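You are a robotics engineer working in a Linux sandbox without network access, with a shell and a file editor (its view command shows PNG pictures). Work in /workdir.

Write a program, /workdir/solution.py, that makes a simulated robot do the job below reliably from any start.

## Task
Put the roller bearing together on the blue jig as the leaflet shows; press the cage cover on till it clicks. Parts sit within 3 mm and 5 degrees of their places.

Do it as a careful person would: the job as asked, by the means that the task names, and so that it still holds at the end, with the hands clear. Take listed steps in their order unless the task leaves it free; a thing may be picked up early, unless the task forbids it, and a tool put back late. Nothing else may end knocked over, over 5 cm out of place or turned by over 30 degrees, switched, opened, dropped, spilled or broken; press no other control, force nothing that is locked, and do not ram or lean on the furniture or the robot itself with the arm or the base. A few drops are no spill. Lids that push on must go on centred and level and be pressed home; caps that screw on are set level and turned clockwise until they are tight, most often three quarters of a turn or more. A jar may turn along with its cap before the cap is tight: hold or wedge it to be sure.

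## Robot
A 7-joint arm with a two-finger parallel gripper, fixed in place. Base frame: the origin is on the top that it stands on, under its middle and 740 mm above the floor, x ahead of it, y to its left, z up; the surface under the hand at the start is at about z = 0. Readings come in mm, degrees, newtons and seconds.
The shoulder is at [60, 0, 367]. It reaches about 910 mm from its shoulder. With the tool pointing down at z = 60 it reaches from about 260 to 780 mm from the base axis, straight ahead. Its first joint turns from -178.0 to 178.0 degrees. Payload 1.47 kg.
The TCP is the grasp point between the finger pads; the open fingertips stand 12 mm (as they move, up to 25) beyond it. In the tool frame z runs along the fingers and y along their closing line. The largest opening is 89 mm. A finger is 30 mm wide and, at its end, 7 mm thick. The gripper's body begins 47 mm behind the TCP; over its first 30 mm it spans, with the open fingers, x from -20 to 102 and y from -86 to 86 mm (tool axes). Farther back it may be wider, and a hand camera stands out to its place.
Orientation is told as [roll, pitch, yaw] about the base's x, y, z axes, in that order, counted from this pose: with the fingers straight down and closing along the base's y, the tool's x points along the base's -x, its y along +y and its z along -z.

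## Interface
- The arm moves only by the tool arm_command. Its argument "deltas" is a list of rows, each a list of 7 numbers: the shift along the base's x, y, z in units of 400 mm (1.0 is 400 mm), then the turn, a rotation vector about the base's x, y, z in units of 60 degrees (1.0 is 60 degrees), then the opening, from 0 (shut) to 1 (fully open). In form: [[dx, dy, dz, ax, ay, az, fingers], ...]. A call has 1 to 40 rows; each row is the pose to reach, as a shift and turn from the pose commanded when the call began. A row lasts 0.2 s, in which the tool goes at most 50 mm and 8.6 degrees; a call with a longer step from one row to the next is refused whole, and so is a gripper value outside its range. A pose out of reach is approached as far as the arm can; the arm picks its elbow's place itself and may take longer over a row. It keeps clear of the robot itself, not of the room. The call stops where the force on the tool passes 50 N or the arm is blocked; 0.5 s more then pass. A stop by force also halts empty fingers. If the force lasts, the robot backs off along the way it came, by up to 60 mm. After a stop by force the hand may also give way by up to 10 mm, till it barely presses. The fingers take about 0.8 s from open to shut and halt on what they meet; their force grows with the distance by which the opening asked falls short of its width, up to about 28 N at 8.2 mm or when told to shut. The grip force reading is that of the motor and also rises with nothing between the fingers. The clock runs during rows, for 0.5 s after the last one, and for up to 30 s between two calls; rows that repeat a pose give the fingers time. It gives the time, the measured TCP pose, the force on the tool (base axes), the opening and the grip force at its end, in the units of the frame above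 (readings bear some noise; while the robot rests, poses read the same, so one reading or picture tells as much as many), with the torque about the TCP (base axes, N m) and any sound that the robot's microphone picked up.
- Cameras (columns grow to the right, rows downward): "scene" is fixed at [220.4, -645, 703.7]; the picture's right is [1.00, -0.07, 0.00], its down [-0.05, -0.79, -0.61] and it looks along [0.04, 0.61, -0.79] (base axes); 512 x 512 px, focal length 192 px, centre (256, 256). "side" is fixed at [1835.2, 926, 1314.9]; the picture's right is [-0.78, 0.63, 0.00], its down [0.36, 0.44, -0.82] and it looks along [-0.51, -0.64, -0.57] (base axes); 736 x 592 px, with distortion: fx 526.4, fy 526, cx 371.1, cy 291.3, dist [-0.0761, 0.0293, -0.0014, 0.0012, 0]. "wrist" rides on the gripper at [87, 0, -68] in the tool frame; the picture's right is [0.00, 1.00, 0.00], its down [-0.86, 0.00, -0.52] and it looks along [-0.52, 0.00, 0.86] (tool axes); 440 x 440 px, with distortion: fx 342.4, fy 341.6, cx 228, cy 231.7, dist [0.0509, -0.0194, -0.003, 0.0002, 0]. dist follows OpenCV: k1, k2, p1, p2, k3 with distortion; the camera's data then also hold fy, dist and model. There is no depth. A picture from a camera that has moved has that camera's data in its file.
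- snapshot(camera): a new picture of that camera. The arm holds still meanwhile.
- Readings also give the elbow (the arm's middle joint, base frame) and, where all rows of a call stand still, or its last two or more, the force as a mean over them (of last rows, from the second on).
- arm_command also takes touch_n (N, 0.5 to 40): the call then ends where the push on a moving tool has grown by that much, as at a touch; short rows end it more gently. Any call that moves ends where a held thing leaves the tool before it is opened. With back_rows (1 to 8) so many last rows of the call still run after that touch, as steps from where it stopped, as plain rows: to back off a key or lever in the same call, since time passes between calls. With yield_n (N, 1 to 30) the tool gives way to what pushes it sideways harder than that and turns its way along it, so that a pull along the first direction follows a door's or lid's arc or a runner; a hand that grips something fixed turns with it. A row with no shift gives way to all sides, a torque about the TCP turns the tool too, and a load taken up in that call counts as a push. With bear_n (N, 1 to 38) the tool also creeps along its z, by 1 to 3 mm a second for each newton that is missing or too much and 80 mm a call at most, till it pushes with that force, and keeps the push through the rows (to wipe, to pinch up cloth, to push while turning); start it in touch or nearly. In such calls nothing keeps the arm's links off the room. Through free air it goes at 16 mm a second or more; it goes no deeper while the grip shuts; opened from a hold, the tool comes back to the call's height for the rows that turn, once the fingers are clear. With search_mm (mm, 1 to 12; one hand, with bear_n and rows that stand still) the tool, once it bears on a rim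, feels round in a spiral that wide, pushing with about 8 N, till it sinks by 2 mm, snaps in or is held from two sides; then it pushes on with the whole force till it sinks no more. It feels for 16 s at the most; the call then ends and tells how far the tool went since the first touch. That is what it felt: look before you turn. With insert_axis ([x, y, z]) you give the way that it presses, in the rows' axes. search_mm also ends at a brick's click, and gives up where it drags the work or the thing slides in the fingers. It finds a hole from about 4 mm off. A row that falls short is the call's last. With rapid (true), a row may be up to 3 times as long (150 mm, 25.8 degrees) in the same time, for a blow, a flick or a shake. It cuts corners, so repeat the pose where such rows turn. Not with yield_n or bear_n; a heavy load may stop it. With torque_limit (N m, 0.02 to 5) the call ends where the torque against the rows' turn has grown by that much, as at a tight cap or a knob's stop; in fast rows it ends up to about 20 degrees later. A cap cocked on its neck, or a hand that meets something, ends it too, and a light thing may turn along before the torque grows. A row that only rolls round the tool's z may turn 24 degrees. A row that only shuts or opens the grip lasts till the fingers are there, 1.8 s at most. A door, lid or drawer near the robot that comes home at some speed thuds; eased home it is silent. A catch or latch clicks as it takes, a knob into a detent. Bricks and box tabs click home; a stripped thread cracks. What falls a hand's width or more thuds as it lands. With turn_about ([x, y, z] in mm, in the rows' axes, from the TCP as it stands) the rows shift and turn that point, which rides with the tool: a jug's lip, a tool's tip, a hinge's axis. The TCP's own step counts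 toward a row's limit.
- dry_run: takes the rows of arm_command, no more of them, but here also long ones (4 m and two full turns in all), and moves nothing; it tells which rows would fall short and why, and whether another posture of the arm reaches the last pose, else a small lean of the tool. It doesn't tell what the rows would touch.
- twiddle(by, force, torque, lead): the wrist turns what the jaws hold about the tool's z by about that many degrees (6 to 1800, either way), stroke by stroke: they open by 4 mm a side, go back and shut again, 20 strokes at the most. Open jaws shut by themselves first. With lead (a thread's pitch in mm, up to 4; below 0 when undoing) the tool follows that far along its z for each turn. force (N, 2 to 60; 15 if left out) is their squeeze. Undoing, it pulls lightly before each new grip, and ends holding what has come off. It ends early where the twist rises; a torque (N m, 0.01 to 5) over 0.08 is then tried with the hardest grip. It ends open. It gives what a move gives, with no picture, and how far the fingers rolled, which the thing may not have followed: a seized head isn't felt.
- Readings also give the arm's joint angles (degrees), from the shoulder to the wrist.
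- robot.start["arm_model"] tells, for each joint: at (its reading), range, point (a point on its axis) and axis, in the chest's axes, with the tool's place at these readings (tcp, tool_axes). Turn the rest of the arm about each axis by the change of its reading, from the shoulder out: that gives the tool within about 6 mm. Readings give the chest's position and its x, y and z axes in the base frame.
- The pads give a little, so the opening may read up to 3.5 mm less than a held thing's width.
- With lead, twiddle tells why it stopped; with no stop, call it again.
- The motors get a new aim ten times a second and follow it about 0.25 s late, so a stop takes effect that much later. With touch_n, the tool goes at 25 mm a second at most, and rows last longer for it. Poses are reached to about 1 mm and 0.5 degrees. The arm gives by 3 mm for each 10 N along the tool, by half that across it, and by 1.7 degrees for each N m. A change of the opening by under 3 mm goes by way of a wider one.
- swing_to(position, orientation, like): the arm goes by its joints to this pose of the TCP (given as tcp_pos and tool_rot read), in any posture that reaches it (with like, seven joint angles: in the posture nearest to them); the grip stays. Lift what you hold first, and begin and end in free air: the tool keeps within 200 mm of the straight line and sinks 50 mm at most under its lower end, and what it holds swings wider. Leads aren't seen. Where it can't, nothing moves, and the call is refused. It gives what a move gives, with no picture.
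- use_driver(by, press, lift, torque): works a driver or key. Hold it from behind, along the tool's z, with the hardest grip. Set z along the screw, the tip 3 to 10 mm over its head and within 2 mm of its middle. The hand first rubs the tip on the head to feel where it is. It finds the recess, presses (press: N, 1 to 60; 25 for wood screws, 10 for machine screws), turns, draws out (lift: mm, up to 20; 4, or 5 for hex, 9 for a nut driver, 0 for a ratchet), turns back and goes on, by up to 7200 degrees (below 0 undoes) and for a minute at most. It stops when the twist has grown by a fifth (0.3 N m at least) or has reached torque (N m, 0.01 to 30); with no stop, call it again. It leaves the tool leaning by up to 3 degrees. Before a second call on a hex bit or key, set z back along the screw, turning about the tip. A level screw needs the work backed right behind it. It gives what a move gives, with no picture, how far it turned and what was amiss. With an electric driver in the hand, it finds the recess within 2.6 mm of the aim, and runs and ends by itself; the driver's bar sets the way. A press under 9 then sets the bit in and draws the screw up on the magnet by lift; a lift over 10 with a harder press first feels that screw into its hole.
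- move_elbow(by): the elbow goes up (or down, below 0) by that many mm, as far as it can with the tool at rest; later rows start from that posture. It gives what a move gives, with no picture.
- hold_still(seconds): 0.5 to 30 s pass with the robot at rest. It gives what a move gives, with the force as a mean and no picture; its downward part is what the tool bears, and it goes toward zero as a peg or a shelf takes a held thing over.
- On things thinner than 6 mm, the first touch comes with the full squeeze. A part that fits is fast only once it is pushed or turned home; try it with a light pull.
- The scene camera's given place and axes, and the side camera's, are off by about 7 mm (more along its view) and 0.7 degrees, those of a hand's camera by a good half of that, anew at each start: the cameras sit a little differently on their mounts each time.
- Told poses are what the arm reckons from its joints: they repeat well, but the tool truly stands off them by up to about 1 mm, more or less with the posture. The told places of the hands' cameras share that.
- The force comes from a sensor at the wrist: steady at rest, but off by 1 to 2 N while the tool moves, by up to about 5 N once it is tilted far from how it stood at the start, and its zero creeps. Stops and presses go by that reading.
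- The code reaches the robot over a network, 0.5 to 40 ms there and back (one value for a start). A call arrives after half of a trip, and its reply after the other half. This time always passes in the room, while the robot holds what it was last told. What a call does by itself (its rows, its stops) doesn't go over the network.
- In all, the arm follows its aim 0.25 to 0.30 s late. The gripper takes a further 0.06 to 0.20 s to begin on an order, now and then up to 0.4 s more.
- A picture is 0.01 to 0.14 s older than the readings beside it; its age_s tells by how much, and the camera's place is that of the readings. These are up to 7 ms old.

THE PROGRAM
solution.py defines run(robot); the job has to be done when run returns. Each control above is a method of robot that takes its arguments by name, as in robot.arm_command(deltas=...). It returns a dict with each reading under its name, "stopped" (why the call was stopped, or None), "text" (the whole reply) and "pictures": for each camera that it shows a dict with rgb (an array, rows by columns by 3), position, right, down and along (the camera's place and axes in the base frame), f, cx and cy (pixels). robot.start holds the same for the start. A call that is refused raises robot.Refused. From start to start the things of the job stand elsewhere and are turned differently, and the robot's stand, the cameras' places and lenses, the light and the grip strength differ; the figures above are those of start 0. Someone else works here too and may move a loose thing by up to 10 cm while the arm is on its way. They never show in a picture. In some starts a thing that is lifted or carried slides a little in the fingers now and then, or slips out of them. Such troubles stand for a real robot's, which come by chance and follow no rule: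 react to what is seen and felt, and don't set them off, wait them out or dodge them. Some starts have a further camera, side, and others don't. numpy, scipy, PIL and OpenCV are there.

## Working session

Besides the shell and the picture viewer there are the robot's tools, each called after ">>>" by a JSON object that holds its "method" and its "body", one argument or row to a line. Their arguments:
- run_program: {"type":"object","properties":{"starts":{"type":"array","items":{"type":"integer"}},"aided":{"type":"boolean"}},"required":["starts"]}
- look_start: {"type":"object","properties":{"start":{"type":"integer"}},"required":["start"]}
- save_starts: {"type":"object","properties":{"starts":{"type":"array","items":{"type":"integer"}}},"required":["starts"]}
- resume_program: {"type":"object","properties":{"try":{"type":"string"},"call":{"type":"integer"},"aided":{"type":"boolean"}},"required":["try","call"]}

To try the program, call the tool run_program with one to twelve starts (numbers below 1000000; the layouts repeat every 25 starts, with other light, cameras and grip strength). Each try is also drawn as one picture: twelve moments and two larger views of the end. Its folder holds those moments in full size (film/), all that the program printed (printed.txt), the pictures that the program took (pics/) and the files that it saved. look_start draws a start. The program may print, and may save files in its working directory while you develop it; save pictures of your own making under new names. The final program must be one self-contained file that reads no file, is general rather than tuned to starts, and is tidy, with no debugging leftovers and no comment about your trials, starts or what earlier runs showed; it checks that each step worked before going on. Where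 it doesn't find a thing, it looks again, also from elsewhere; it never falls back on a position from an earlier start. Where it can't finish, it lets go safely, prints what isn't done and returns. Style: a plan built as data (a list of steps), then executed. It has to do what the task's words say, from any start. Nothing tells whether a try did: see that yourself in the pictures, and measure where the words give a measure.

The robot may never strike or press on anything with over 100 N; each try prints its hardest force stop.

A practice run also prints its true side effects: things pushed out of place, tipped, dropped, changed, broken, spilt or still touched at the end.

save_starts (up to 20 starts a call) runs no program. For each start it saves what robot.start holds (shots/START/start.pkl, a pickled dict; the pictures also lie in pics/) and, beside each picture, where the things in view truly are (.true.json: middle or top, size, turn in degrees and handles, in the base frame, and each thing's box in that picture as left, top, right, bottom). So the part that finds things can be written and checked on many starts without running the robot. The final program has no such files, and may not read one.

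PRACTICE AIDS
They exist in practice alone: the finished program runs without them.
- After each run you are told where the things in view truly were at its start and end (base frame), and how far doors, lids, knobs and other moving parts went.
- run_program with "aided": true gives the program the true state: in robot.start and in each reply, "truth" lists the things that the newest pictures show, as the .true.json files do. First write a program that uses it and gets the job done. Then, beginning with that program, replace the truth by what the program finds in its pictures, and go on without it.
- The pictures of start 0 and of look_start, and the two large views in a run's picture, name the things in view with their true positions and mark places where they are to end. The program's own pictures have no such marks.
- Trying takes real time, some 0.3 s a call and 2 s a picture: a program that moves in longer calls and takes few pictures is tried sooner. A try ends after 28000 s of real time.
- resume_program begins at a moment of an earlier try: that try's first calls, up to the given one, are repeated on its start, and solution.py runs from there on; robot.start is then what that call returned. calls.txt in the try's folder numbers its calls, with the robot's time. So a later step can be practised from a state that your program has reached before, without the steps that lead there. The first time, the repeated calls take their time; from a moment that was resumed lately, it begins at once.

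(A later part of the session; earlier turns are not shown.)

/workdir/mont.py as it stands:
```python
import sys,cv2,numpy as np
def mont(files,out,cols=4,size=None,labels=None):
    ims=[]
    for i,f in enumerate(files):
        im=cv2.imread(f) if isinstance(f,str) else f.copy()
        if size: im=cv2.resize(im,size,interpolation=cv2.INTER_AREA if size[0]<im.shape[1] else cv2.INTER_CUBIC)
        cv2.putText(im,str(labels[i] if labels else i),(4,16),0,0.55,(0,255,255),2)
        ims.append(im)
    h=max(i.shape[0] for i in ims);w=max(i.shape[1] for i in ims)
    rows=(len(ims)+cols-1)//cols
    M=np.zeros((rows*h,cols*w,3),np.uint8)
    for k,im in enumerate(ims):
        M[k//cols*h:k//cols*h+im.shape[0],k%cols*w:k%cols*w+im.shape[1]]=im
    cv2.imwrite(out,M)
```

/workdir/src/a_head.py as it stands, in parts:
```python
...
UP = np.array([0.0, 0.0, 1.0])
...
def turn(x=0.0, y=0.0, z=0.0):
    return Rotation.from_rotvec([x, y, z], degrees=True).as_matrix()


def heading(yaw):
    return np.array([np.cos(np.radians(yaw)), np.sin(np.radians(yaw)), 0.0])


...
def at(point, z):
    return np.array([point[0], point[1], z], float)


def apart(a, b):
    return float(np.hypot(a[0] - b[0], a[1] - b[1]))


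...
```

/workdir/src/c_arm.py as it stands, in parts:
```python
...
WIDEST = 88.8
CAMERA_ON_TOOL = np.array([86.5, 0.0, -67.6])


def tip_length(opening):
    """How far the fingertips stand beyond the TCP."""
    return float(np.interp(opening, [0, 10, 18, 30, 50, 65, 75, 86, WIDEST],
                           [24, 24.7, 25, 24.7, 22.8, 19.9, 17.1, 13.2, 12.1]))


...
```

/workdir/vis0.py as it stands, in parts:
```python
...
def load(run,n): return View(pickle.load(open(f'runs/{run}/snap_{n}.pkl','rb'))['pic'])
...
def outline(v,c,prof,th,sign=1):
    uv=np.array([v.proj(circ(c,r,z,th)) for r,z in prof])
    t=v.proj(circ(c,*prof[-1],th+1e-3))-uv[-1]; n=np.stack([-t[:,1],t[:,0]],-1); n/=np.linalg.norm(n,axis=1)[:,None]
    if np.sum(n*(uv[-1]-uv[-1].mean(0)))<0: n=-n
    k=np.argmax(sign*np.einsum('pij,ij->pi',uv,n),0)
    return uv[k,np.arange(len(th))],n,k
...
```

>>> {"method": "run_program", "body": {
  "starts": [112,113,114,115,116,117,118,119,120,121,122,123],
  "aided": true
}}

```text
start 112: the program ran to its end; ended at 40 s after 45 calls; force stops 0; side effects: none; picture: runs/014_start112/film.png
truly, at the start (base frame, mm): flat steel ring middle [258.0, -541.0, 21.0], turned -100.0 degrees; pronged cage middle [378.0, -231.0, 11.0], turned 99.0 degrees; ribbed inner ring middle [76.0, -318.0, 11.0], turned 176.0 degrees; large outer ring middle [414.0, -717.0, 14.0], turned -171.0 degrees; bearing roller middle [414.0, -134.0, 9.0], turned 155.0 degrees; cage cover middle [238.0, -654.0, 20.0], turned -100.0 degrees; leaflet middle [579.0, -290.0, 133.0], turned -97.0 degrees; shallow tray middle [234.0, -112.0, 6.0], turned -97.0 degrees
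truly, at the end (base frame, mm): flat steel ring middle [258.0, -541.0, 21.0], turned -100.0 degrees; pronged cage middle [378.0, -231.0, 11.0], turned 99.0 degrees; ribbed inner ring middle [76.0, -318.0, 11.0], turned 176.0 degrees; large outer ring middle [414.0, -717.0, 14.0], turned -171.0 degrees; cage cover middle [238.0, -654.0, 20.0], turned -100.0 degrees

start 113: the program ran to its end; ended at 42 s after 45 calls; force stops 0; side effects: none; picture: runs/014_start113/film.png
truly, at the start (base frame, mm): flat steel ring middle [640.0, 110.0, 21.0], turned 61.0 degrees; pronged cage middle [243.0, 116.0, 11.0], turned 3.0 degrees; ribbed inner ring middle [434.0, 311.0, 11.0], turned -99.0 degrees; large outer ring middle [589.0, 445.0, 14.0], turned 171.0 degrees; bearing roller middle [526.0, -28.0, 9.0], turned 3.0 degrees; bearing roller middle [400.0, -9.0, 13.0], turned -127.0 degrees; bearing roller middle [553.0, 49.0, 9.0], turned -86.0 degrees; bearing roller middle [371.0, 129.0, 9.0], turned -129.0 degrees; cage cover middle [694.0, 211.0, 20.0], turned 61.0 degrees; shallow tray middle [341.0, -23.0, 6.0], turned 45.0 degrees; ring rest middle [671.0, 167.0, 9.0], turned 61.0 degrees
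truly, at the end (base frame, mm): flat steel ring middle [640.0, 110.0, 21.0], turned 61.0 degrees; pronged cage middle [243.0, 116.0, 11.0], turned 3.0 degrees; ribbed inner ring middle [434.0, 311.0, 11.0], turned -99.0 degrees; large outer ring middle [589.0, 445.0, 14.0], turned 171.0 degrees; cage cover middle [694.0, 211.0, 20.0], turned 61.0 degrees; leaflet middle [273.0, 401.0, 133.0], turned 46.0 degrees

start 114: the program ran to its end; ended at 41 s after 45 calls; force stops 0; side effects: none; picture: runs/014_start114/film.png
truly, at the start (base frame, mm): flat steel ring middle [444.0, -325.0, 21.0], turned -21.0 degrees; pronged cage middle [414.0, 62.0, 11.0], turned -34.0 degrees; ribbed inner ring middle [623.0, -174.0, 11.0], turned 50.0 degrees; large outer ring middle [724.0, -273.0, 14.0], turned 143.0 degrees; bearing roller middle [338.0, -27.0, 13.0], turned 108.0 degrees; bearing roller middle [508.0, -32.0, 9.0], turned 171.0 degrees; bearing roller middle [392.0, 214.0, 9.0], turned 100.0 degrees; bearing roller middle [603.0, -33.0, 9.0], turned 68.0 degrees; bearing roller middle [351.0, 173.0, 9.0], turned 171.0 degrees; bearing roller middle [563.0, 10.0, 9.0], turned -75.0 degrees; cage cover middle [551.0, -365.0, 20.0], turned -21.0 degrees; shallow tray middle [274.0, -1.0, 6.0], turned -53.0 degrees; leaflet middle [673.0, 104.0, 133.0], turned -46.0 degrees
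truly, at the end (base frame, mm): flat steel ring middle [444.0, -325.0, 21.0], turned -21.0 degrees; pronged cage middle [414.0, 62.0, 11.0], turned -34.0 degrees; ribbed inner ring middle [623.0, -174.0, 11.0], turned 50.0 degrees; large outer ring middle [724.0, -273.0, 14.0], turned 143.0 degrees; cage cover middle [551.0, -365.0, 20.0], turned -21.0 degrees

start 115: the program ran to its end; ended at 40 s after 45 calls; force stops 0; side effects: none; picture: runs/014_start115/film.png
truly, at the start (base frame, mm): flat steel ring middle [672.0, 172.0, 21.0], turned 10.0 degrees; pronged cage middle [294.0, 106.0, 11.0], turned 42.0 degrees; ribbed inner ring middle [410.0, 187.0, 11.0], turned -67.0 degrees; large outer ring middle [676.0, 477.0, 14.0], turned 59.0 degrees; bearing roller middle [604.0, -14.0, 9.0], turned -64.0 degrees; bearing roller middle [240.0, -181.0, 9.0], turned 13.0 degrees; bearing roller middle [376.0, 77.0, 9.0], turned 51.0 degrees; cage cover middle [786.0, 192.0, 20.0], turned 10.0 degrees; leaflet middle [325.0, 396.0, 133.0], turned 44.0 degrees
truly, at the end (base frame, mm): flat steel ring middle [672.0, 172.0, 21.0], turned 10.0 degrees; pronged cage middle [294.0, 106.0, 11.0], turned 42.0 degrees; ribbed inner ring middle [410.0, 187.0, 11.0], turned -67.0 degrees; large outer ring middle [676.0, 477.0, 14.0], turned 59.0 degrees; bearing roller middle [240.0, -181.0, 9.0], turned 13.0 degrees; cage cover middle [786.0, 192.0, 20.0], turned 10.0 degrees; leaflet middle [325.0, 396.0, 133.0], turned 44.0 degrees

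start 116: the program ran to its end; ended at 42 s after 45 calls; force stops 0; side effects: none; picture: runs/014_start116/film.png
truly, at the start (base frame, mm): flat steel ring middle [173.0, 333.0, 21.0], turned -78.0 degrees; pronged cage middle [342.0, 698.0, 11.0], turned 152.0 degrees; ribbed inner ring middle [312.0, 313.0, 11.0], turned -94.0 degrees; large outer ring middle [428.0, 159.0, 14.0], turned 101.0 degrees; bearing roller middle [170.0, 653.0, 13.0], turned 100.0 degrees; bearing roller middle [107.0, 690.0, 9.0], turned -73.0 degrees; bearing roller middle [322.0, 511.0, 9.0], turned -69.0 degrees; bearing roller middle [89.0, 490.0, 9.0], turned -81.0 degrees; bearing roller middle [213.0, 740.0, 13.0], turned 94.0 degrees; bearing roller middle [31.0, 719.0, 9.0], turned 50.0 degrees; bearing roller middle [100.0, 450.0, 9.0], turned 170.0 degrees; bearing roller middle [360.0, 449.0, 9.0], turned 43.0 degrees; cage cover middle [196.0, 221.0, 20.0], turned -78.0 degrees; ring rest middle [186.0, 270.0, 9.0], turned -78.0 degrees; leaflet middle [548.0, 561.0, 133.0], turned -88.0 degrees
truly, at the end (base frame, mm): flat steel ring middle [173.0, 333.0, 21.0], turned -78.0 degrees; pronged cage middle [342.0, 698.0, 11.0], turned 152.0 degrees; ribbed inner ring middle [312.0, 313.0, 11.0], turned -94.0 degrees; large outer ring middle [428.0, 159.0, 14.0], turned 101.0 degrees; bearing roller middle [170.0, 653.0, 13.0], turned 100.0 degrees; bearing roller middle [107.0, 690.0, 9.0], turned -73.0 degrees; bearing roller middle [322.0, 511.0, 9.0], turned -69.0 degrees; bearing roller middle [89.0, 490.0, 9.0], turned -81.0 degrees; bearing roller middle [213.0, 740.0, 13.0], turned 94.0 degrees; bearing roller middle [31.0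, 719.0, 9.0], turned 50.0 degrees; bearing roller middle [100.0, 450.0, 9.0], turned 170.0 degrees; bearing roller middle [360.0, 449.0, 9.0], turned 43.0 degrees; cage cover middle [196.0, 221.0, 20.0], turned -78.0 degrees; shallow tray middle [201.0, 722.0, 6.0], turned -89.0 degrees; leaflet middle [548.0, 561.0, 133.0], turned -88.0 degrees

start 117: the program ran to its end; ended at 41 s after 45 calls; force stops 0; side effects: none; picture: runs/014_start117/film.png
truly, at the start (base frame, mm): flat steel ring middle [709.0, 256.0, 21.0], turned 12.0 degrees; pronged cage middle [239.0, 2.0, 11.0], turned 150.0 degrees; ribbed inner ring middle [717.0, 61.0, 11.0], turned 159.0 degrees; large outer ring middle [641.0, 472.0, 14.0], turned -50.0 degrees; bearing roller middle [402.0, -66.0, 13.0], turned 141.0 degrees; bearing roller middle [438.0, 126.0, 9.0], turned -154.0 degrees; bearing roller middle [449.0, -9.0, 13.0], turned -78.0 degrees; bearing roller middle [268.0, -84.0, 9.0], turned 127.0 degrees; bearing roller middle [484.0, -51.0, 13.0], turned -10.0 degrees; cage cover middle [822.0, 279.0, 20.0], turned 12.0 degrees; shallow tray middle [451.0, -47.0, 6.0], turned 37.0 degrees
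truly, at the end (base frame, mm): flat steel ring middle [709.0, 256.0, 21.0], turned 12.0 degrees; pronged cage middle [239.0, 2.0, 11.0], turned 150.0 degrees; ribbed inner ring middle [717.0, 61.0, 11.0], turned 159.0 degrees; large outer ring middle [641.0, 472.0, 14.0], turned -50.0 degrees; bearing roller middle [402.0, -66.0, 13.0], turned 141.0 degrees; bearing roller middle [268.0, -84.0, 9.0], turned 127.0 degrees; bearing roller middle [484.0, -51.0, 13.0], turned -10.0 degrees; cage cover middle [822.0, 279.0, 20.0], turned 12.0 degrees; leaflet middle [285.0, 353.0, 133.0], turned 45.0 degrees

start 118: the program ran to its end; ended at 41 s after 45 calls; force stops 0; side effects: none; picture: runs/014_start118/film.png
truly, at the start (base frame, mm): flat steel ring middle [315.0, -23.0, 21.0], turned -143.0 degrees; pronged cage middle [672.0, 102.0, 11.0], turned 62.0 degrees; ribbed inner ring middle [515.0, -46.0, 11.0], turned 19.0 degrees; large outer ring middle [342.0, -333.0, 14.0], turned -19.0 degrees; bearing roller middle [630.0, 459.0, 9.0], turned -107.0 degrees; bearing roller middle [600.0, 32.0, 9.0], turned -127.0 degrees; bearing roller middle [733.0, 196.0, 9.0], turned 117.0 degrees; bearing roller middle [408.0, 182.0, 9.0], turned 98.0 degrees; bearing roller middle [547.0, 460.0, 9.0], turned 156.0 degrees; bearing roller middle [739.0, 348.0, 9.0], turned -108.0 degrees; bearing roller middle [548.0, 21.0, 9.0], turned 35.0 degrees; bearing roller middle [324.0, 185.0, 9.0], turned 169.0 degrees; cage cover middle [223.0, -92.0, 20.0], turned -143.0 degrees; leaflet middle [673.0, -158.0, 133.0], turned -133.0 degrees; ring rest middle [263.0, -62.0, 9.0], turned -143.0 degrees
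truly, at the end (base frame, mm): flat steel ring middle [315.0, -23.0, 21.0], turned -143.0 degrees; pronged cage middle [672.0, 102.0, 11.0], turned 62.0 degrees; ribbed inner ring middle [515.0, -46.0, 11.0], turned 19.0 degrees; large outer ring middle [342.0, -333.0, 14.0], turned -19.0 degrees; bearing roller middle [630.0, 459.0, 9.0], turned -107.0 degrees; bearing roller middle [600.0, 32.0, 9.0], turned -127.0 degrees; bearing roller middle [733.0, 196.0, 9.0], turned 117.0 degrees; bearing roller middle [408.0, 182.0, 9.0], turned 98.0 degrees; bearing roller middle [547.0, 460.0, 9.0], turned 156.0 degrees; bearing roller middle [739.0, 348.0, 9.0], turned -108.0 degrees; bearing roller middle [324.0, 185.0, 9.0], turned 169.0 degrees; cage cover middle [223.0, -92.0, 20.0], turned -143.0 degrees

start 119: the program ran to its end; ended at 38 s after 45 calls; force stops 0; side effects: none; picture: runs/014_start119/film.png
truly, at the start (base frame, mm): flat steel ring middle [681.0, 304.0, 21.0], turned 43.0 degrees; pronged cage middle [401.0, 272.0, 11.0], turned -56.0 degrees; ribbed inner ring middle [569.0, 30.0, 11.0], turned -55.0 degrees; large outer ring middle [569.0, 384.0, 14.0], turned 38.0 degrees; bearing roller middle [588.0, -109.0, 9.0], turned 73.0 degrees; cage cover middle [765.0, 383.0, 20.0], turned 43.0 degrees; shallow tray middle [353.0, 24.0, 6.0], turned 54.0 degrees
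truly, at the end (base frame, mm): flat steel ring middle [681.0, 304.0, 21.0], turned 43.0 degrees; pronged cage middle [401.0, 272.0, 11.0], turned -56.0 degrees; ribbed inner ring middle [569.0, 30.0, 11.0], turned -55.0 degrees; large outer ring middle [569.0, 384.0, 14.0], turned 38.0 degrees; cage cover middle [765.0, 383.0, 20.0], turned 43.0 degrees; leaflet middle [262.0, 407.0, 133.0], turned 44.0 degrees

start 120: the program ran to its end; ended at 40 s after 45 calls; force stops 0; side effects: none; picture: runs/014_start120/film.png
truly, at the start (base frame, mm): flat steel ring middle [322.0, -101.0, 21.0], turned -120.0 degrees; pronged cage middle [643.0, 66.0, 11.0], turned -135.0 degrees; ribbed inner ring middle [577.0, -31.0, 11.0], turned -112.0 degrees; large outer ring middle [360.0, -337.0, 14.0], turned 139.0 degrees; bearing roller middle [615.0, 201.0, 13.0], turned 34.0 degrees; bearing roller middle [738.0, 263.0, 9.0], turned -93.0 degrees; bearing roller middle [776.0, 120.0, 9.0], turned -88.0 degrees; bearing roller middle [514.0, 356.0, 9.0], turned 47.0 degrees; bearing roller middle [679.0, 156.0, 9.0], turned 86.0 degrees; bearing roller middle [545.0, 318.0, 9.0], turned 142.0 degrees; bearing roller middle [380.0, -27.0, 9.0], turned -124.0 degrees; bearing roller middle [398.0, 195.0, 9.0], turned 124.0 degrees; cage cover middle [265.0, -201.0, 20.0], turned -120.0 degrees; shallow tray middle [581.0, 217.0, 6.0], turned -132.0 degrees
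truly, at the end (base frame, mm): flat steel ring middle [322.0, -101.0, 21.0], turned -120.0 degrees; pronged cage middle [643.0, 66.0, 11.0], turned -135.0 degrees; ribbed inner ring middle [577.0, -31.0, 11.0], turned -112.0 degrees; large outer ring middle [360.0, -337.0, 14.0], turned 139.0 degrees; bearing roller middle [615.0, 201.0, 13.0], turned 34.0 degrees; bearing roller middle [738.0, 263.0, 9.0], turned -93.0 degrees; bearing roller middle [776.0, 120.0, 9.0], turned -88.0 degrees; bearing roller middle [514.0, 356.0, 9.0], turned 47.0 degrees; bearing roller middle [679.0, 156.0, 9.0], turned 86.0 degrees; bearing roller middle [545.0, 318.0, 9.0], turned 142.0 degrees; bearing roller middle [380.0, -27.0, 9.0], turned -124.0 degrees; bearing roller middle [398.0, 195.0, 9.0], turned 124.0 degrees; cage cover middle [265.0, -201.0, 20.0], turned -120.0 degrees

start 121: the program ran to its end; ended at 40 s after 45 calls; force stops 0; side effects: none; picture: runs/014_start121/film.png
truly, at the start (base frame, mm): flat steel ring middle [588.0, -280.0, 21.0], turned -15.0 degrees; pronged cage middle [188.0, -23.0, 11.0], turned 59.0 degrees; ribbed inner ring middle [506.0, -100.0, 11.0], turned 7.0 degrees; large outer ring middle [773.0, -134.0, 14.0], turned 4.0 degrees; bearing roller middle [409.0, -116.0, 9.0], turned -23.0 degrees; bearing roller middle [462.0, -385.0, 9.0], turned 32.0 degrees; bearing roller middle [306.0, -400.0, 9.0], turned -71.0 degrees; bearing roller middle [208.0, -281.0, 13.0], turned -3.0 degrees; bearing roller middle [264.0, -457.0, 9.0], turned -170.0 degrees; bearing roller middle [394.0, -65.0, 9.0], turned -73.0 degrees; bearing roller middle [204.0, -456.0, 9.0], turned 85.0 degrees; bearing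 roller middle [314.0, -98.0, 9.0], turned -75.0 degrees; cage cover middle [699.0, -310.0, 20.0], turned -15.0 degrees; leaflet middle [518.0, 89.0, 133.0], turned 2.0 degrees; shallow tray middle [225.0, -256.0, 6.0], turned 0.0 degrees; ring rest middle [651.0, -297.0, 9.0], turned -15.0 degrees
truly, at the end (base frame, mm): flat steel ring middle [588.0, -280.0, 21.0], turned -15.0 degrees; pronged cage middle [188.0, -23.0, 11.0], turned 59.0 degrees; ribbed inner ring middle [506.0, -100.0, 11.0], turned 7.0 degrees; large outer ring middle [773.0, -134.0, 14.0], turned 4.0 degrees; bearing roller middle [409.0, -116.0, 9.0], turned -23.0 degrees; bearing roller middle [462.0, -385.0, 9.0], turned 32.0 degrees; bearing roller middle [306.0, -400.0, 9.0], turned -71.0 degrees; bearing roller middle [208.0, -281.0, 13.0], turned -3.0 degrees; bearing roller middle [264.0, -457.0, 9.0], turned -170.0 degrees; bearing roller middle [204.0, -456.0, 9.0], turned 85.0 degrees; bearing roller middle [314.0, -98.0, 9.0], turned -75.0 degrees; cage cover middle [699.0, -310.0, 20.0], turned -15.0 degrees

start 122: the program ran to its end; ended at 40 s after 45 calls; force stops 0; side effects: none; picture: runs/014_start122/film.png
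truly, at the start (base frame, mm): flat steel ring middle [663.0, 204.0, 21.0], turned 16.0 degrees; pronged cage middle [422.0, 187.0, 11.0], turned 110.0 degrees; ribbed inner ring middle [560.0, 311.0, 11.0], turned -176.0 degrees; large outer ring middle [642.0, 478.0, 14.0], turned -50.0 degrees; bearing roller middle [334.0, 220.0, 9.0], turned -137.0 degrees; bearing roller middle [278.0, -134.0, 9.0], turned 112.0 degrees; bearing roller middle [641.0, -87.0, 9.0], turned -174.0 degrees; bearing roller middle [311.0, 22.0, 9.0], turned 124.0 degrees; bearing roller middle [325.0, 69.0, 9.0], turned 107.0 degrees; bearing roller middle [451.0, -47.0, 13.0], turned 132.0 degrees; bearing roller middle [392.0, 64.0, 9.0], turned 107.0 degrees; bearing roller middle [409.0, -4.0, 13.0], turned 148.0 degrees; cage cover middle [774.0, 236.0, 20.0], turned 16.0 degrees; leaflet middle [291.0, 346.0, 133.0], turned 45.0 degrees
truly, at the end (base frame, mm): flat steel ring middle [663.0, 204.0, 21.0], turned 16.0 degrees; pronged cage middle [422.0, 187.0, 11.0], turned 110.0 degrees; ribbed inner ring middle [560.0, 311.0, 11.0], turned -176.0 degrees; large outer ring middle [642.0, 478.0, 14.0], turned -50.0 degrees; bearing roller middle [334.0, 220.0, 9.0], turned -137.0 degrees; bearing roller middle [278.0, -134.0, 9.0], turned 112.0 degrees; bearing roller middle [641.0, -87.0, 9.0], turned -174.0 degrees; bearing roller middle [311.0, 22.0, 9.0], turned 124.0 degrees; bearing roller middle [325.0, 69.0, 9.0], turned 107.0 degrees; bearing roller middle [451.0, -47.0, 13.0], turned 132.0 degrees; bearing roller middle [392.0, 64.0, 9.0], turned 107.0 degrees; bearing roller middle [409.0, -4.0, 13.0], turned 148.0 degrees; cage cover middle [774.0, 236.0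, 20.0], turned 16.0 degrees; leaflet middle [291.0, 346.0, 133.0], turned 45.0 degrees

start 123: the program ran to its end; ended at 40 s after 45 calls; force stops 0; side effects: none; picture: runs/014_start123/film.png
truly, at the start (base frame, mm): flat steel ring middle [771.0, 74.0, 21.0], turned 52.0 degrees; pronged cage middle [339.0, 49.0, 11.0], turned 127.0 degrees; ribbed inner ring middle [623.0, 272.0, 11.0], turned -67.0 degrees; large outer ring middle [487.0, 205.0, 14.0], turned 36.0 degrees; bearing roller middle [594.0, -67.0, 9.0], turned 74.0 degrees; bearing roller middle [570.0, -158.0, 9.0], turned 31.0 degrees; bearing roller middle [452.0, -37.0, 13.0], turned 64.0 degrees; bearing roller middle [655.0, -28.0, 9.0], turned 84.0 degrees; bearing roller middle [550.0, -115.0, 9.0], turned -1.0 degrees; bearing roller middle [535.0, -15.0, 9.0], turned -95.0 degrees; cage cover middle [842.0, 165.0, 20.0], turned 52.0 degrees; shallow tray middle [412.0, -93.0, 6.0], turned 45.0 degrees; leaflet middle [377.0, 362.0, 133.0], turned 45.0 degrees; ring rest middle [811.0, 125.0, 9.0], turned 52.0 degrees
truly, at the end (base frame, mm): flat steel ring middle [771.0, 74.0, 21.0], turned 52.0 degrees; pronged cage middle [339.0, 49.0, 11.0], turned 127.0 degrees; ribbed inner ring middle [623.0, 272.0, 11.0], turned -67.0 degrees; large outer ring middle [487.0, 205.0, 14.0], turned 36.0 degrees; cage cover middle [842.0, 165.0, 20.0], turned 52.0 degrees; leaflet middle [377.0, 362.0, 133.0], turned 45.0 degrees
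```

```bash
cd /workdir; grep -l EXCEPTION runs/014*/printed.txt; grep -v '^$' runs/014_start112/printed.txt | grep swing | sed -n '1,4p;9,10p;15,17p' | cut -c1-150; python3 - <<'E'
import pickle,cv2,numpy as np,glob
from mont import mont
ims=[];lab=[]
for d in sorted(glob.glob('runs/01[34]_*')):
    best=None
    for k in range(1,8):
        im=pickle.load(open(f'{d}/snap_{k}.pkl','rb'))['pic']['rgb'].astype(int)
        b=((im[...,2]-im[...,0]>70)&(im[...,2]-im[...,1]>25)); c=b[100:300,140:300].sum()
        if best is None or c>best[0]: best=(c,im)
    ims.append(best[1][:,:,::-1].astype(np.uint8)); lab.append(d[-3:])
mont(ims,'v/a.png',6,size=(320,320),labels=lab)
E
```

```text
  #2 swing 0  t6.4 [525.1 -59.6 419.9] [0.0 -0.1 172.5] F[-0.2 0.2 -0.2] w88.7 g0.1 J[-2 -2 -5 104 0 78 0]  
  #4 swing 0  t10.3 [61.3 -419.9 349.9] [-0.1 19.9 89.9] F[0.1 -0.2 -0.1] w88.7 g0.1 J[-88 -24 -2 143 -1 41 1]  
  #6 swing 0  t11.8 [271.4 -363.7 349.4] [0.2 19.8 119.9] F[-0.1 0.2 -0.2] w88.7 g0.1 J[-60 -24 0 143 0 41 1]  
  #8 swing 0  t13.2 [425.5 -209.9 349.9] [0.2 19.9 150.0] F[0.1 0.0 0.0] w88.7 g0.0 J[-30 -24 1 143 0 41 0]  
  #18 swing 0  t22.3 [59.9 300.3 350.4] [-0.1 3.2 -90.1] F[-0.2 0.4 0.2] w88.7 g0.0 J[87 -38 3 147 2 68 -2]  
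  #20 swing 0  t23.6 [210.2 259.8 350.4] [-0.1 3.1 -119.9] F[-0.6 0.2 0.0] w88.7 g0.1 J[58 -38 1 147 1 68 -1]  
  #30 swing 0  t30.3 [59.7 -300.1 350.2] [-0.3 2.9 89.9] F[-0.1 0.2 -0.1] w88.7 g0.2 J[-88 -38 -2 147 -1 68 1]  
  #32 swing 0  t31.9 [215.2 -579.7 350.3] [0.2 30.7 105.1] F[-0.3 0.3 -0.5] w88.7 g0.1 J[-76 6 1 118 -1 25 1]  
  #34 swing 0  t33.4 [446.1 -459.6 350.4] [-0.1 30.8 130.1] F[0.0 0.1 -0.3] w88.7 g0.0 J[-50 6 0 118 0 25 0]  
```

View /workdir/v/a.png

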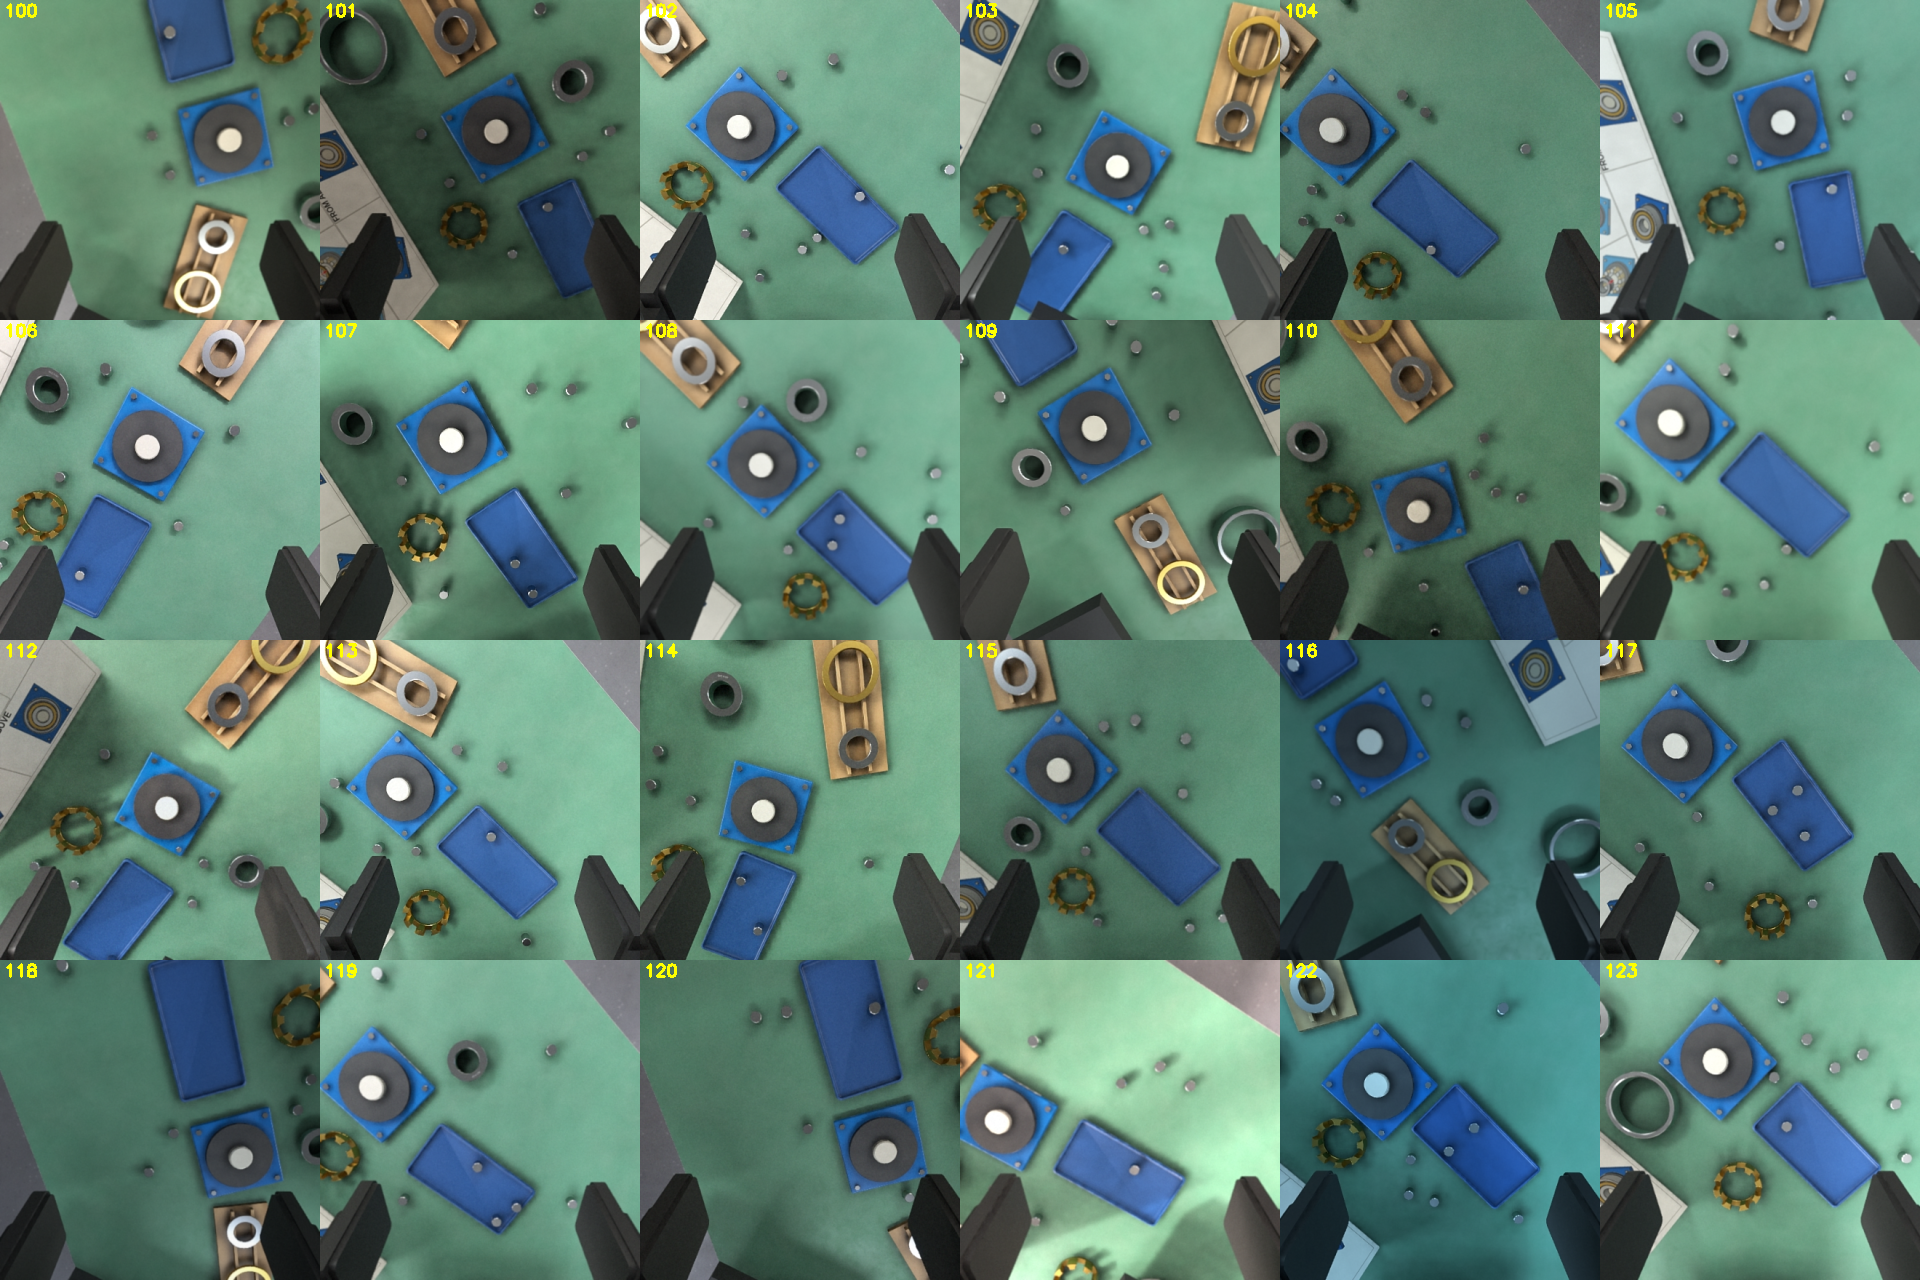

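```bash
cd /workdir; cat > src/b_parts.py <<'E'

# --------------------------------------------------------------------------- the parts

DISC = 22.0             # the jig's disc above the table
POST = 11.0             # its post above the disc
PITCH = 37.5            # radius of the pockets' circle


def circles(*edges, count=48):
    """Outline of round edges (radius, height): rows of point and outward normal."""
    out = np.array([heading(a) for a in np.arange(count) * 360 / count])
    return np.vstack([np.c_[out * radius + UP * z, out] for radius, z in edges])


def prong_tops():
    """Outline of the cage's eight prongs, with a pocket at yaw 0."""
    rim = [np.r_[heading(a) * radius, heading(a) * side]
           for radius, side in ((43.5, 1), (33.6, -1)) for a in np.linspace(15.5, 29.5, 4)]
    pocket = [np.r_[heading(0) * PITCH + heading(a) * 9.2, -heading(a)] for a in (72, 90, 106, -72, -90, -106)]
    one = np.array(rim + pocket).reshape(-1, 3)
    return np.vstack([(one @ turn(z=45 * k).T).reshape(-1, 6) for k in range(8)])


@dataclass(frozen=True, eq=False)
class Kind:
    name: str
    outline: np.ndarray     # edges of the top face
    radius: float
    height: float
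    rests: tuple            # heights of what it may lie on
    seat: float             # its top above the disc, once fitted
    held: float             # the opening that the hand reads when holding it
    opening: float          # the opening with which the hand goes down on it
    depth: float            # how far below its top the fingertips take it
    wall: float = 0.0       # radius at which its wall is taken, if not across
    period: float = 0.0     # turn after which it looks the same, if not round


FLAT = Kind("flat steel ring", circles((32.0, 0), (20.6, 0)), 32.5, 5, (18, 0), 5, 64.8, 76, 4.2)
CAGE = Kind("pronged cage", prong_tops(), 43.5, 22, (0,), 22, 85.6, 88.8, 14, period=45)
ROLLER = Kind("roller", circles((8.2, 0), count=32), 8.75, 17, (0, 4), 22, 17.4, 30, 8)
INNER = Kind("ribbed inner ring", circles((32.0, 0), (20.6, 0)), 32.5, 22, (0,), 27, 64.4, 76, 4.2)
COVER = Kind("cage cover", circles((43.3, 0), (33.6, 0)), 43.5, 5, (18, 0), 27, 86.8, 88.8, 4.2)
OUTER = Kind("large outer ring", circles((54.4, 0), (47.6, 0)), 55, 27, (0,), 27, 10.4, 26, 13, wall=50.5)

E
cat > src/d_view.py <<'E'

# --------------------------------------------------------------------------- pictures

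class View:
    """A wrist picture with its camera's pose, as brightness and two colour ratios (logarithms)."""

    def __init__(self, picture, offset, opening, mount):
        self.lens = picture
        told = np.array([picture["right"], picture["down"], picture["along"]], float).T
        self.told_axes = Rotation.from_matrix(told).as_matrix()
        self.told_pos = np.array(picture["position"], float) - offset
        red, green, blue = np.log(picture["rgb"].astype(np.float32) + 12).transpose(2, 0, 1)
        self.image = np.dstack([(red + green + blue) / 6, red - green, blue - green])
        self.mount(mount)
        self.open = self.beside_fingers(opening)

    def mount(self, error):
        """Corrects the told pose by the mount's error: a shift and a turn in the camera's axes."""
        self.pos = self.told_pos + self.told_axes @ error[:3]
        self.axes = self.told_axes @ turn(*error[3:])

    def project(self, points):
        local = (points - self.pos) @ self.axes
        x, y = np.moveaxis(np.clip(local[..., :2] / np.maximum(local[..., 2:], 1), -2, 2), -1, 0)
        k1, k2, p1, p2, k3 = self.lens["dist"]
        r2 = np.minimum(x * x + y * y, 1.5)
        gain = 1 + r2 * (k1 + r2 * (k2 + r2 * k3))
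        return np.stack([self.lens["f"] * (x * gain + 2 * p1 * x * y + p2 * (r2 + 2 * x * x)) + self.lens["cx"],
                         self.lens["fy"] * (y * gain + 2 * p2 * x * y + p1 * (r2 + 2 * y * y)) + self.lens["cy"]], -1)

    def beside_fingers(self, opening):
        """Mask of the pixels that the fingers leave free."""
        mask = np.zeros(self.image.shape[:2], np.uint8)
        mask[3:-3, 3:-3] = 1
        tool = self.told_axes @ CAMERA_AXES.T
        for side in (1, -1):
            corners = [(x * half, side * (opening / 2 + y), tip_length(opening) - back)
                       for back, half, thick in FINGER for x in (1, -1) for y in (-0.7, thick)]
            pixels = self.project(self.told_pos + (corners - CAMERA_ON_TOOL) @ tool.T)
            cv2.fillConvexPoly(mask, cv2.convexHull(pixels.round().astype(np.int32)), 0)
        return mask

    def sees(self, pixels):
        return map_coordinates(self.open, [pixels[..., 1], pixels[..., 0]], order=0) > 0

    def on_plane(self, points):
        """The picture at a grid of points, and which of them it shows."""
        pixels = self.project(points).astype(np.float32)
        return (cv2.remap(self.image, pixels, None, cv2.INTER_LINEAR, borderMode=cv2.BORDER_REPLICATE),
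                cv2.remap(self.open, pixels, None, cv2.INTER_NEAREST).astype(np.float32))

    def aim(self, z):
        """The point at height z in the middle of the picture."""
        return self.pos + self.axes[:, 2] * (z - self.pos[2]) / self.axes[2, 2]


def grid(centre, half, step):
    span = np.arange(-round(half / step), round(half / step) + 1) * step
    x, y = np.meshgrid(centre[0] + span, centre[1] + span)
    return np.dstack([x, y, np.full_like(x, centre[2])])


def placed(outline, pose):
    """Points and normals of an outline at a pose: x, y, z, tilt about x and y, yaw."""
    axes = turn(pose[3], pose[4]) @ turn(z=pose[5])
    return outline[:, :3] @ axes.T + pose[:3], outline[:, 3:] @ axes.T

E
python3 - <<'E'
s=open('/workdir/src/c_arm.py').read()
s=s.replace("""CAMERA_ON_TOOL = np.array([86.5, 0.0, -67.6])
""","""CAMERA_ON_TOOL = np.array([86.5, 0.0, -67.6])
CAMERA_AXES = turn(y=-31.15) @ turn(z=90)
FINGER = ((-1, 10, 8.5), (12, 16, 15), (40, 17, 26), (60, 17, 45))     # back from the tip, half width, thickness
""")
open('/workdir/src/c_arm.py','w').write(s)
E
cat > off.py <<'E'
import glob,pickle,sys,time,os
for f in sorted(glob.glob('/workdir/src/[a-z]_*.py')): exec(open(f).read())
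from mont import mont
np.set_printoptions(precision=2,suppress=True,linewidth=200)
def snap(run,n): return pickle.load(open(f'/workdir/runs/{run}/snap_{n}.pkl','rb'))
def view(run,n,mount=np.zeros(6),d=np.zeros(3)):
    s=snap(run,n); v=View(s['pic'],d,s['last']['grip_width'] if 'last' in s else s['w'],np.array(mount,float)); v.s=s; return v
SURV=sorted(os.path.basename(d) for d in glob.glob('/workdir/runs/01[34]_*'))
def nsnap(run): return len(glob.glob(f'/workdir/runs/{run}/snap_*.pkl'))
def truth(vs):
    T={}
    for v in vs:
        for t in v.s['truth'] or []: T[(t['name'],round(t['centre'][0]/12),round(t['centre'][1]/12))]=t
    out=[]
    for t in T.values():
        if not any(o['name']==t['name'] and apart(o['centre'],t['centre'])<5 for o in out): out.append(t)
    return out
def bgr(v): return v.lens['rgb'][:,:,::-1].copy()
E
cat > t1.py <<'E'
from off import *
print(CAMERA_AXES)
M=(-5.85,3.28,-1.7,-0.09,-0.08,0.2); ims=[]
for run,n in [('012_start1','all'),('012_start1','in3'),('012_start1','co0'),('012_start1','ou1'),('010_start1','r0c'),('010_start1','r2c')]:
    v=view(run,n,M); im=bgr(v); im=(255*(im/255.)**.6).astype(np.uint8); c,_=cv2.findContours(v.open,cv2.RETR_LIST,cv2.CHAIN_APPROX_NONE); cv2.drawContours(im,c,-1,(0,0,255),1); ims.append(im)
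mont(ims,'v/a.png',3)
# colours relative to the table
for run in SURV[::2]:
    vs=[view(run,n) for n in range(1,nsnap(run)+1)]; T=truth(vs); out={}
    def col(p):
        c=[]
        for v in vs:
            uv=v.project(np.array(p,float))
            ok=v.sees(uv)
            if ok.any(): c.append(np.median(v.image[uv[ok,1].round().astype(int),uv[ok,0].round().astype(int)],0))
        return np.median(c,0)
    g=lambda n:[t for t in T if t['name']==n][0]
    ring=lambda t,r,z:circles((r,z))[:,:3]+at(t['centre'],0)
    tab=col(ring(g('ribbed inner ring'),50,0))
    print(run[-3:],'table',tab,*[f'{k} {col(p)-tab}' for k,p in dict(steel=ring(g('ribbed inner ring'),26,22),brass=ring(g('cage cover'),38,23),wood=ring(g('flat steel ring'),42,6),tray=ring(g('shallow tray'),30,4),paper=[at(g('leaflet')['centre'],60)+turn(z=g('leaflet')['yaw'])@[x,-62,0] for x in range(-200,200,10)]).items()])
E
python3 t1.py
```

```text
[[ 0.   -0.86 -0.52]
 [ 1.    0.    0.  ]
 [ 0.   -0.52  0.86]]
100 table [ 2.43 -0.31 -0.22] steel [-0.02  0.32  0.16] brass [ 0.03  0.49 -0.44] wood [ 0.04  0.52 -0.11] tray [-0.14 -0.07  0.59] paper [0.22 0.34 0.11]
102 table [ 2.48 -0.32 -0.16] steel [-0.05  0.3   0.16] brass [ 0.1   0.47 -0.49] wood [ 0.07  0.49 -0.12] tray [-0.11 -0.07  0.59] paper [0.25 0.32 0.12]
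104 table [ 2.38 -0.34 -0.18] steel [-0.1   0.3   0.14] brass [-0.04  0.53 -0.46] wood [ 0.03  0.52 -0.13] tray [-0.11 -0.12  0.61] paper [0.21 0.35 0.1 ]
106 table [ 2.46 -0.31 -0.14] steel [-0.07  0.31  0.15] brass [ 0.08  0.52 -0.43] wood [ 0.1   0.52 -0.1 ] tray [-0.12 -0.11  0.59] paper [0.25 0.34 0.11]
108 table [ 2.41 -0.34 -0.16] steel [0.12 0.31 0.16] brass [-0.02  0.51 -0.33] wood [ 0.04  0.51 -0.11] tray [-0.02 -0.08  0.59] paper [0.27 0.34 0.11]
110 table [ 2.2  -0.32 -0.21] steel [0.04 0.32 0.18] brass [ 0.09  0.51 -0.45] wood [ 0.15  0.54 -0.14] tray [-0.04 -0.06  0.6 ] paper [0.25 0.34 0.12]
112 table [ 2.42 -0.33 -0.18] steel [-0.04  0.3   0.17] brass [-0.03  0.51 -0.31] wood [ 0.06  0.56 -0.16] tray [-0.1  -0.14  0.63] paper [0.11 0.32 0.13]
114 table [ 2.4  -0.35 -0.2 ] steel [-0.11  0.32  0.17] brass [-0.01  0.53 -0.46] wood [ 0.07  0.54 -0.15] tray [-0.04 -0.11  0.61] paper [0.21 0.35 0.12]
116 table [ 2.28 -0.52 -0.05] steel [0.02 0.32 0.17] brass [ 0.04  0.52 -0.44] wood [-0.04  0.53 -0.12] tray [-0.11 -0.06  0.59] paper [0.21 0.34 0.11]
118 table [ 2.22 -0.35 -0.13] steel [0.03 0.29 0.15] brass [-0.01  0.52 -0.34] wood [ 0.15  0.5  -0.11] tray [-0.02 -0.13  0.61] paper [0.32 0.33 0.11]
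120 table [ 2.3  -0.35 -0.16] steel [0.04 0.32 0.16] brass [ 0.03  0.51 -0.38] wood [ 0.08  0.54 -0.11] tray [-0.06 -0.06  0.6 ] paper [0.26 0.35 0.13]
122 table [ 2.28 -0.62 -0.01] steel [0.1  0.32 0.17] brass [ 0.07  0.53 -0.45] wood [ 0.1   0.53 -0.11] tray [-0.02 -0.03  0.58] paper [0.31 0.35 0.11]
```

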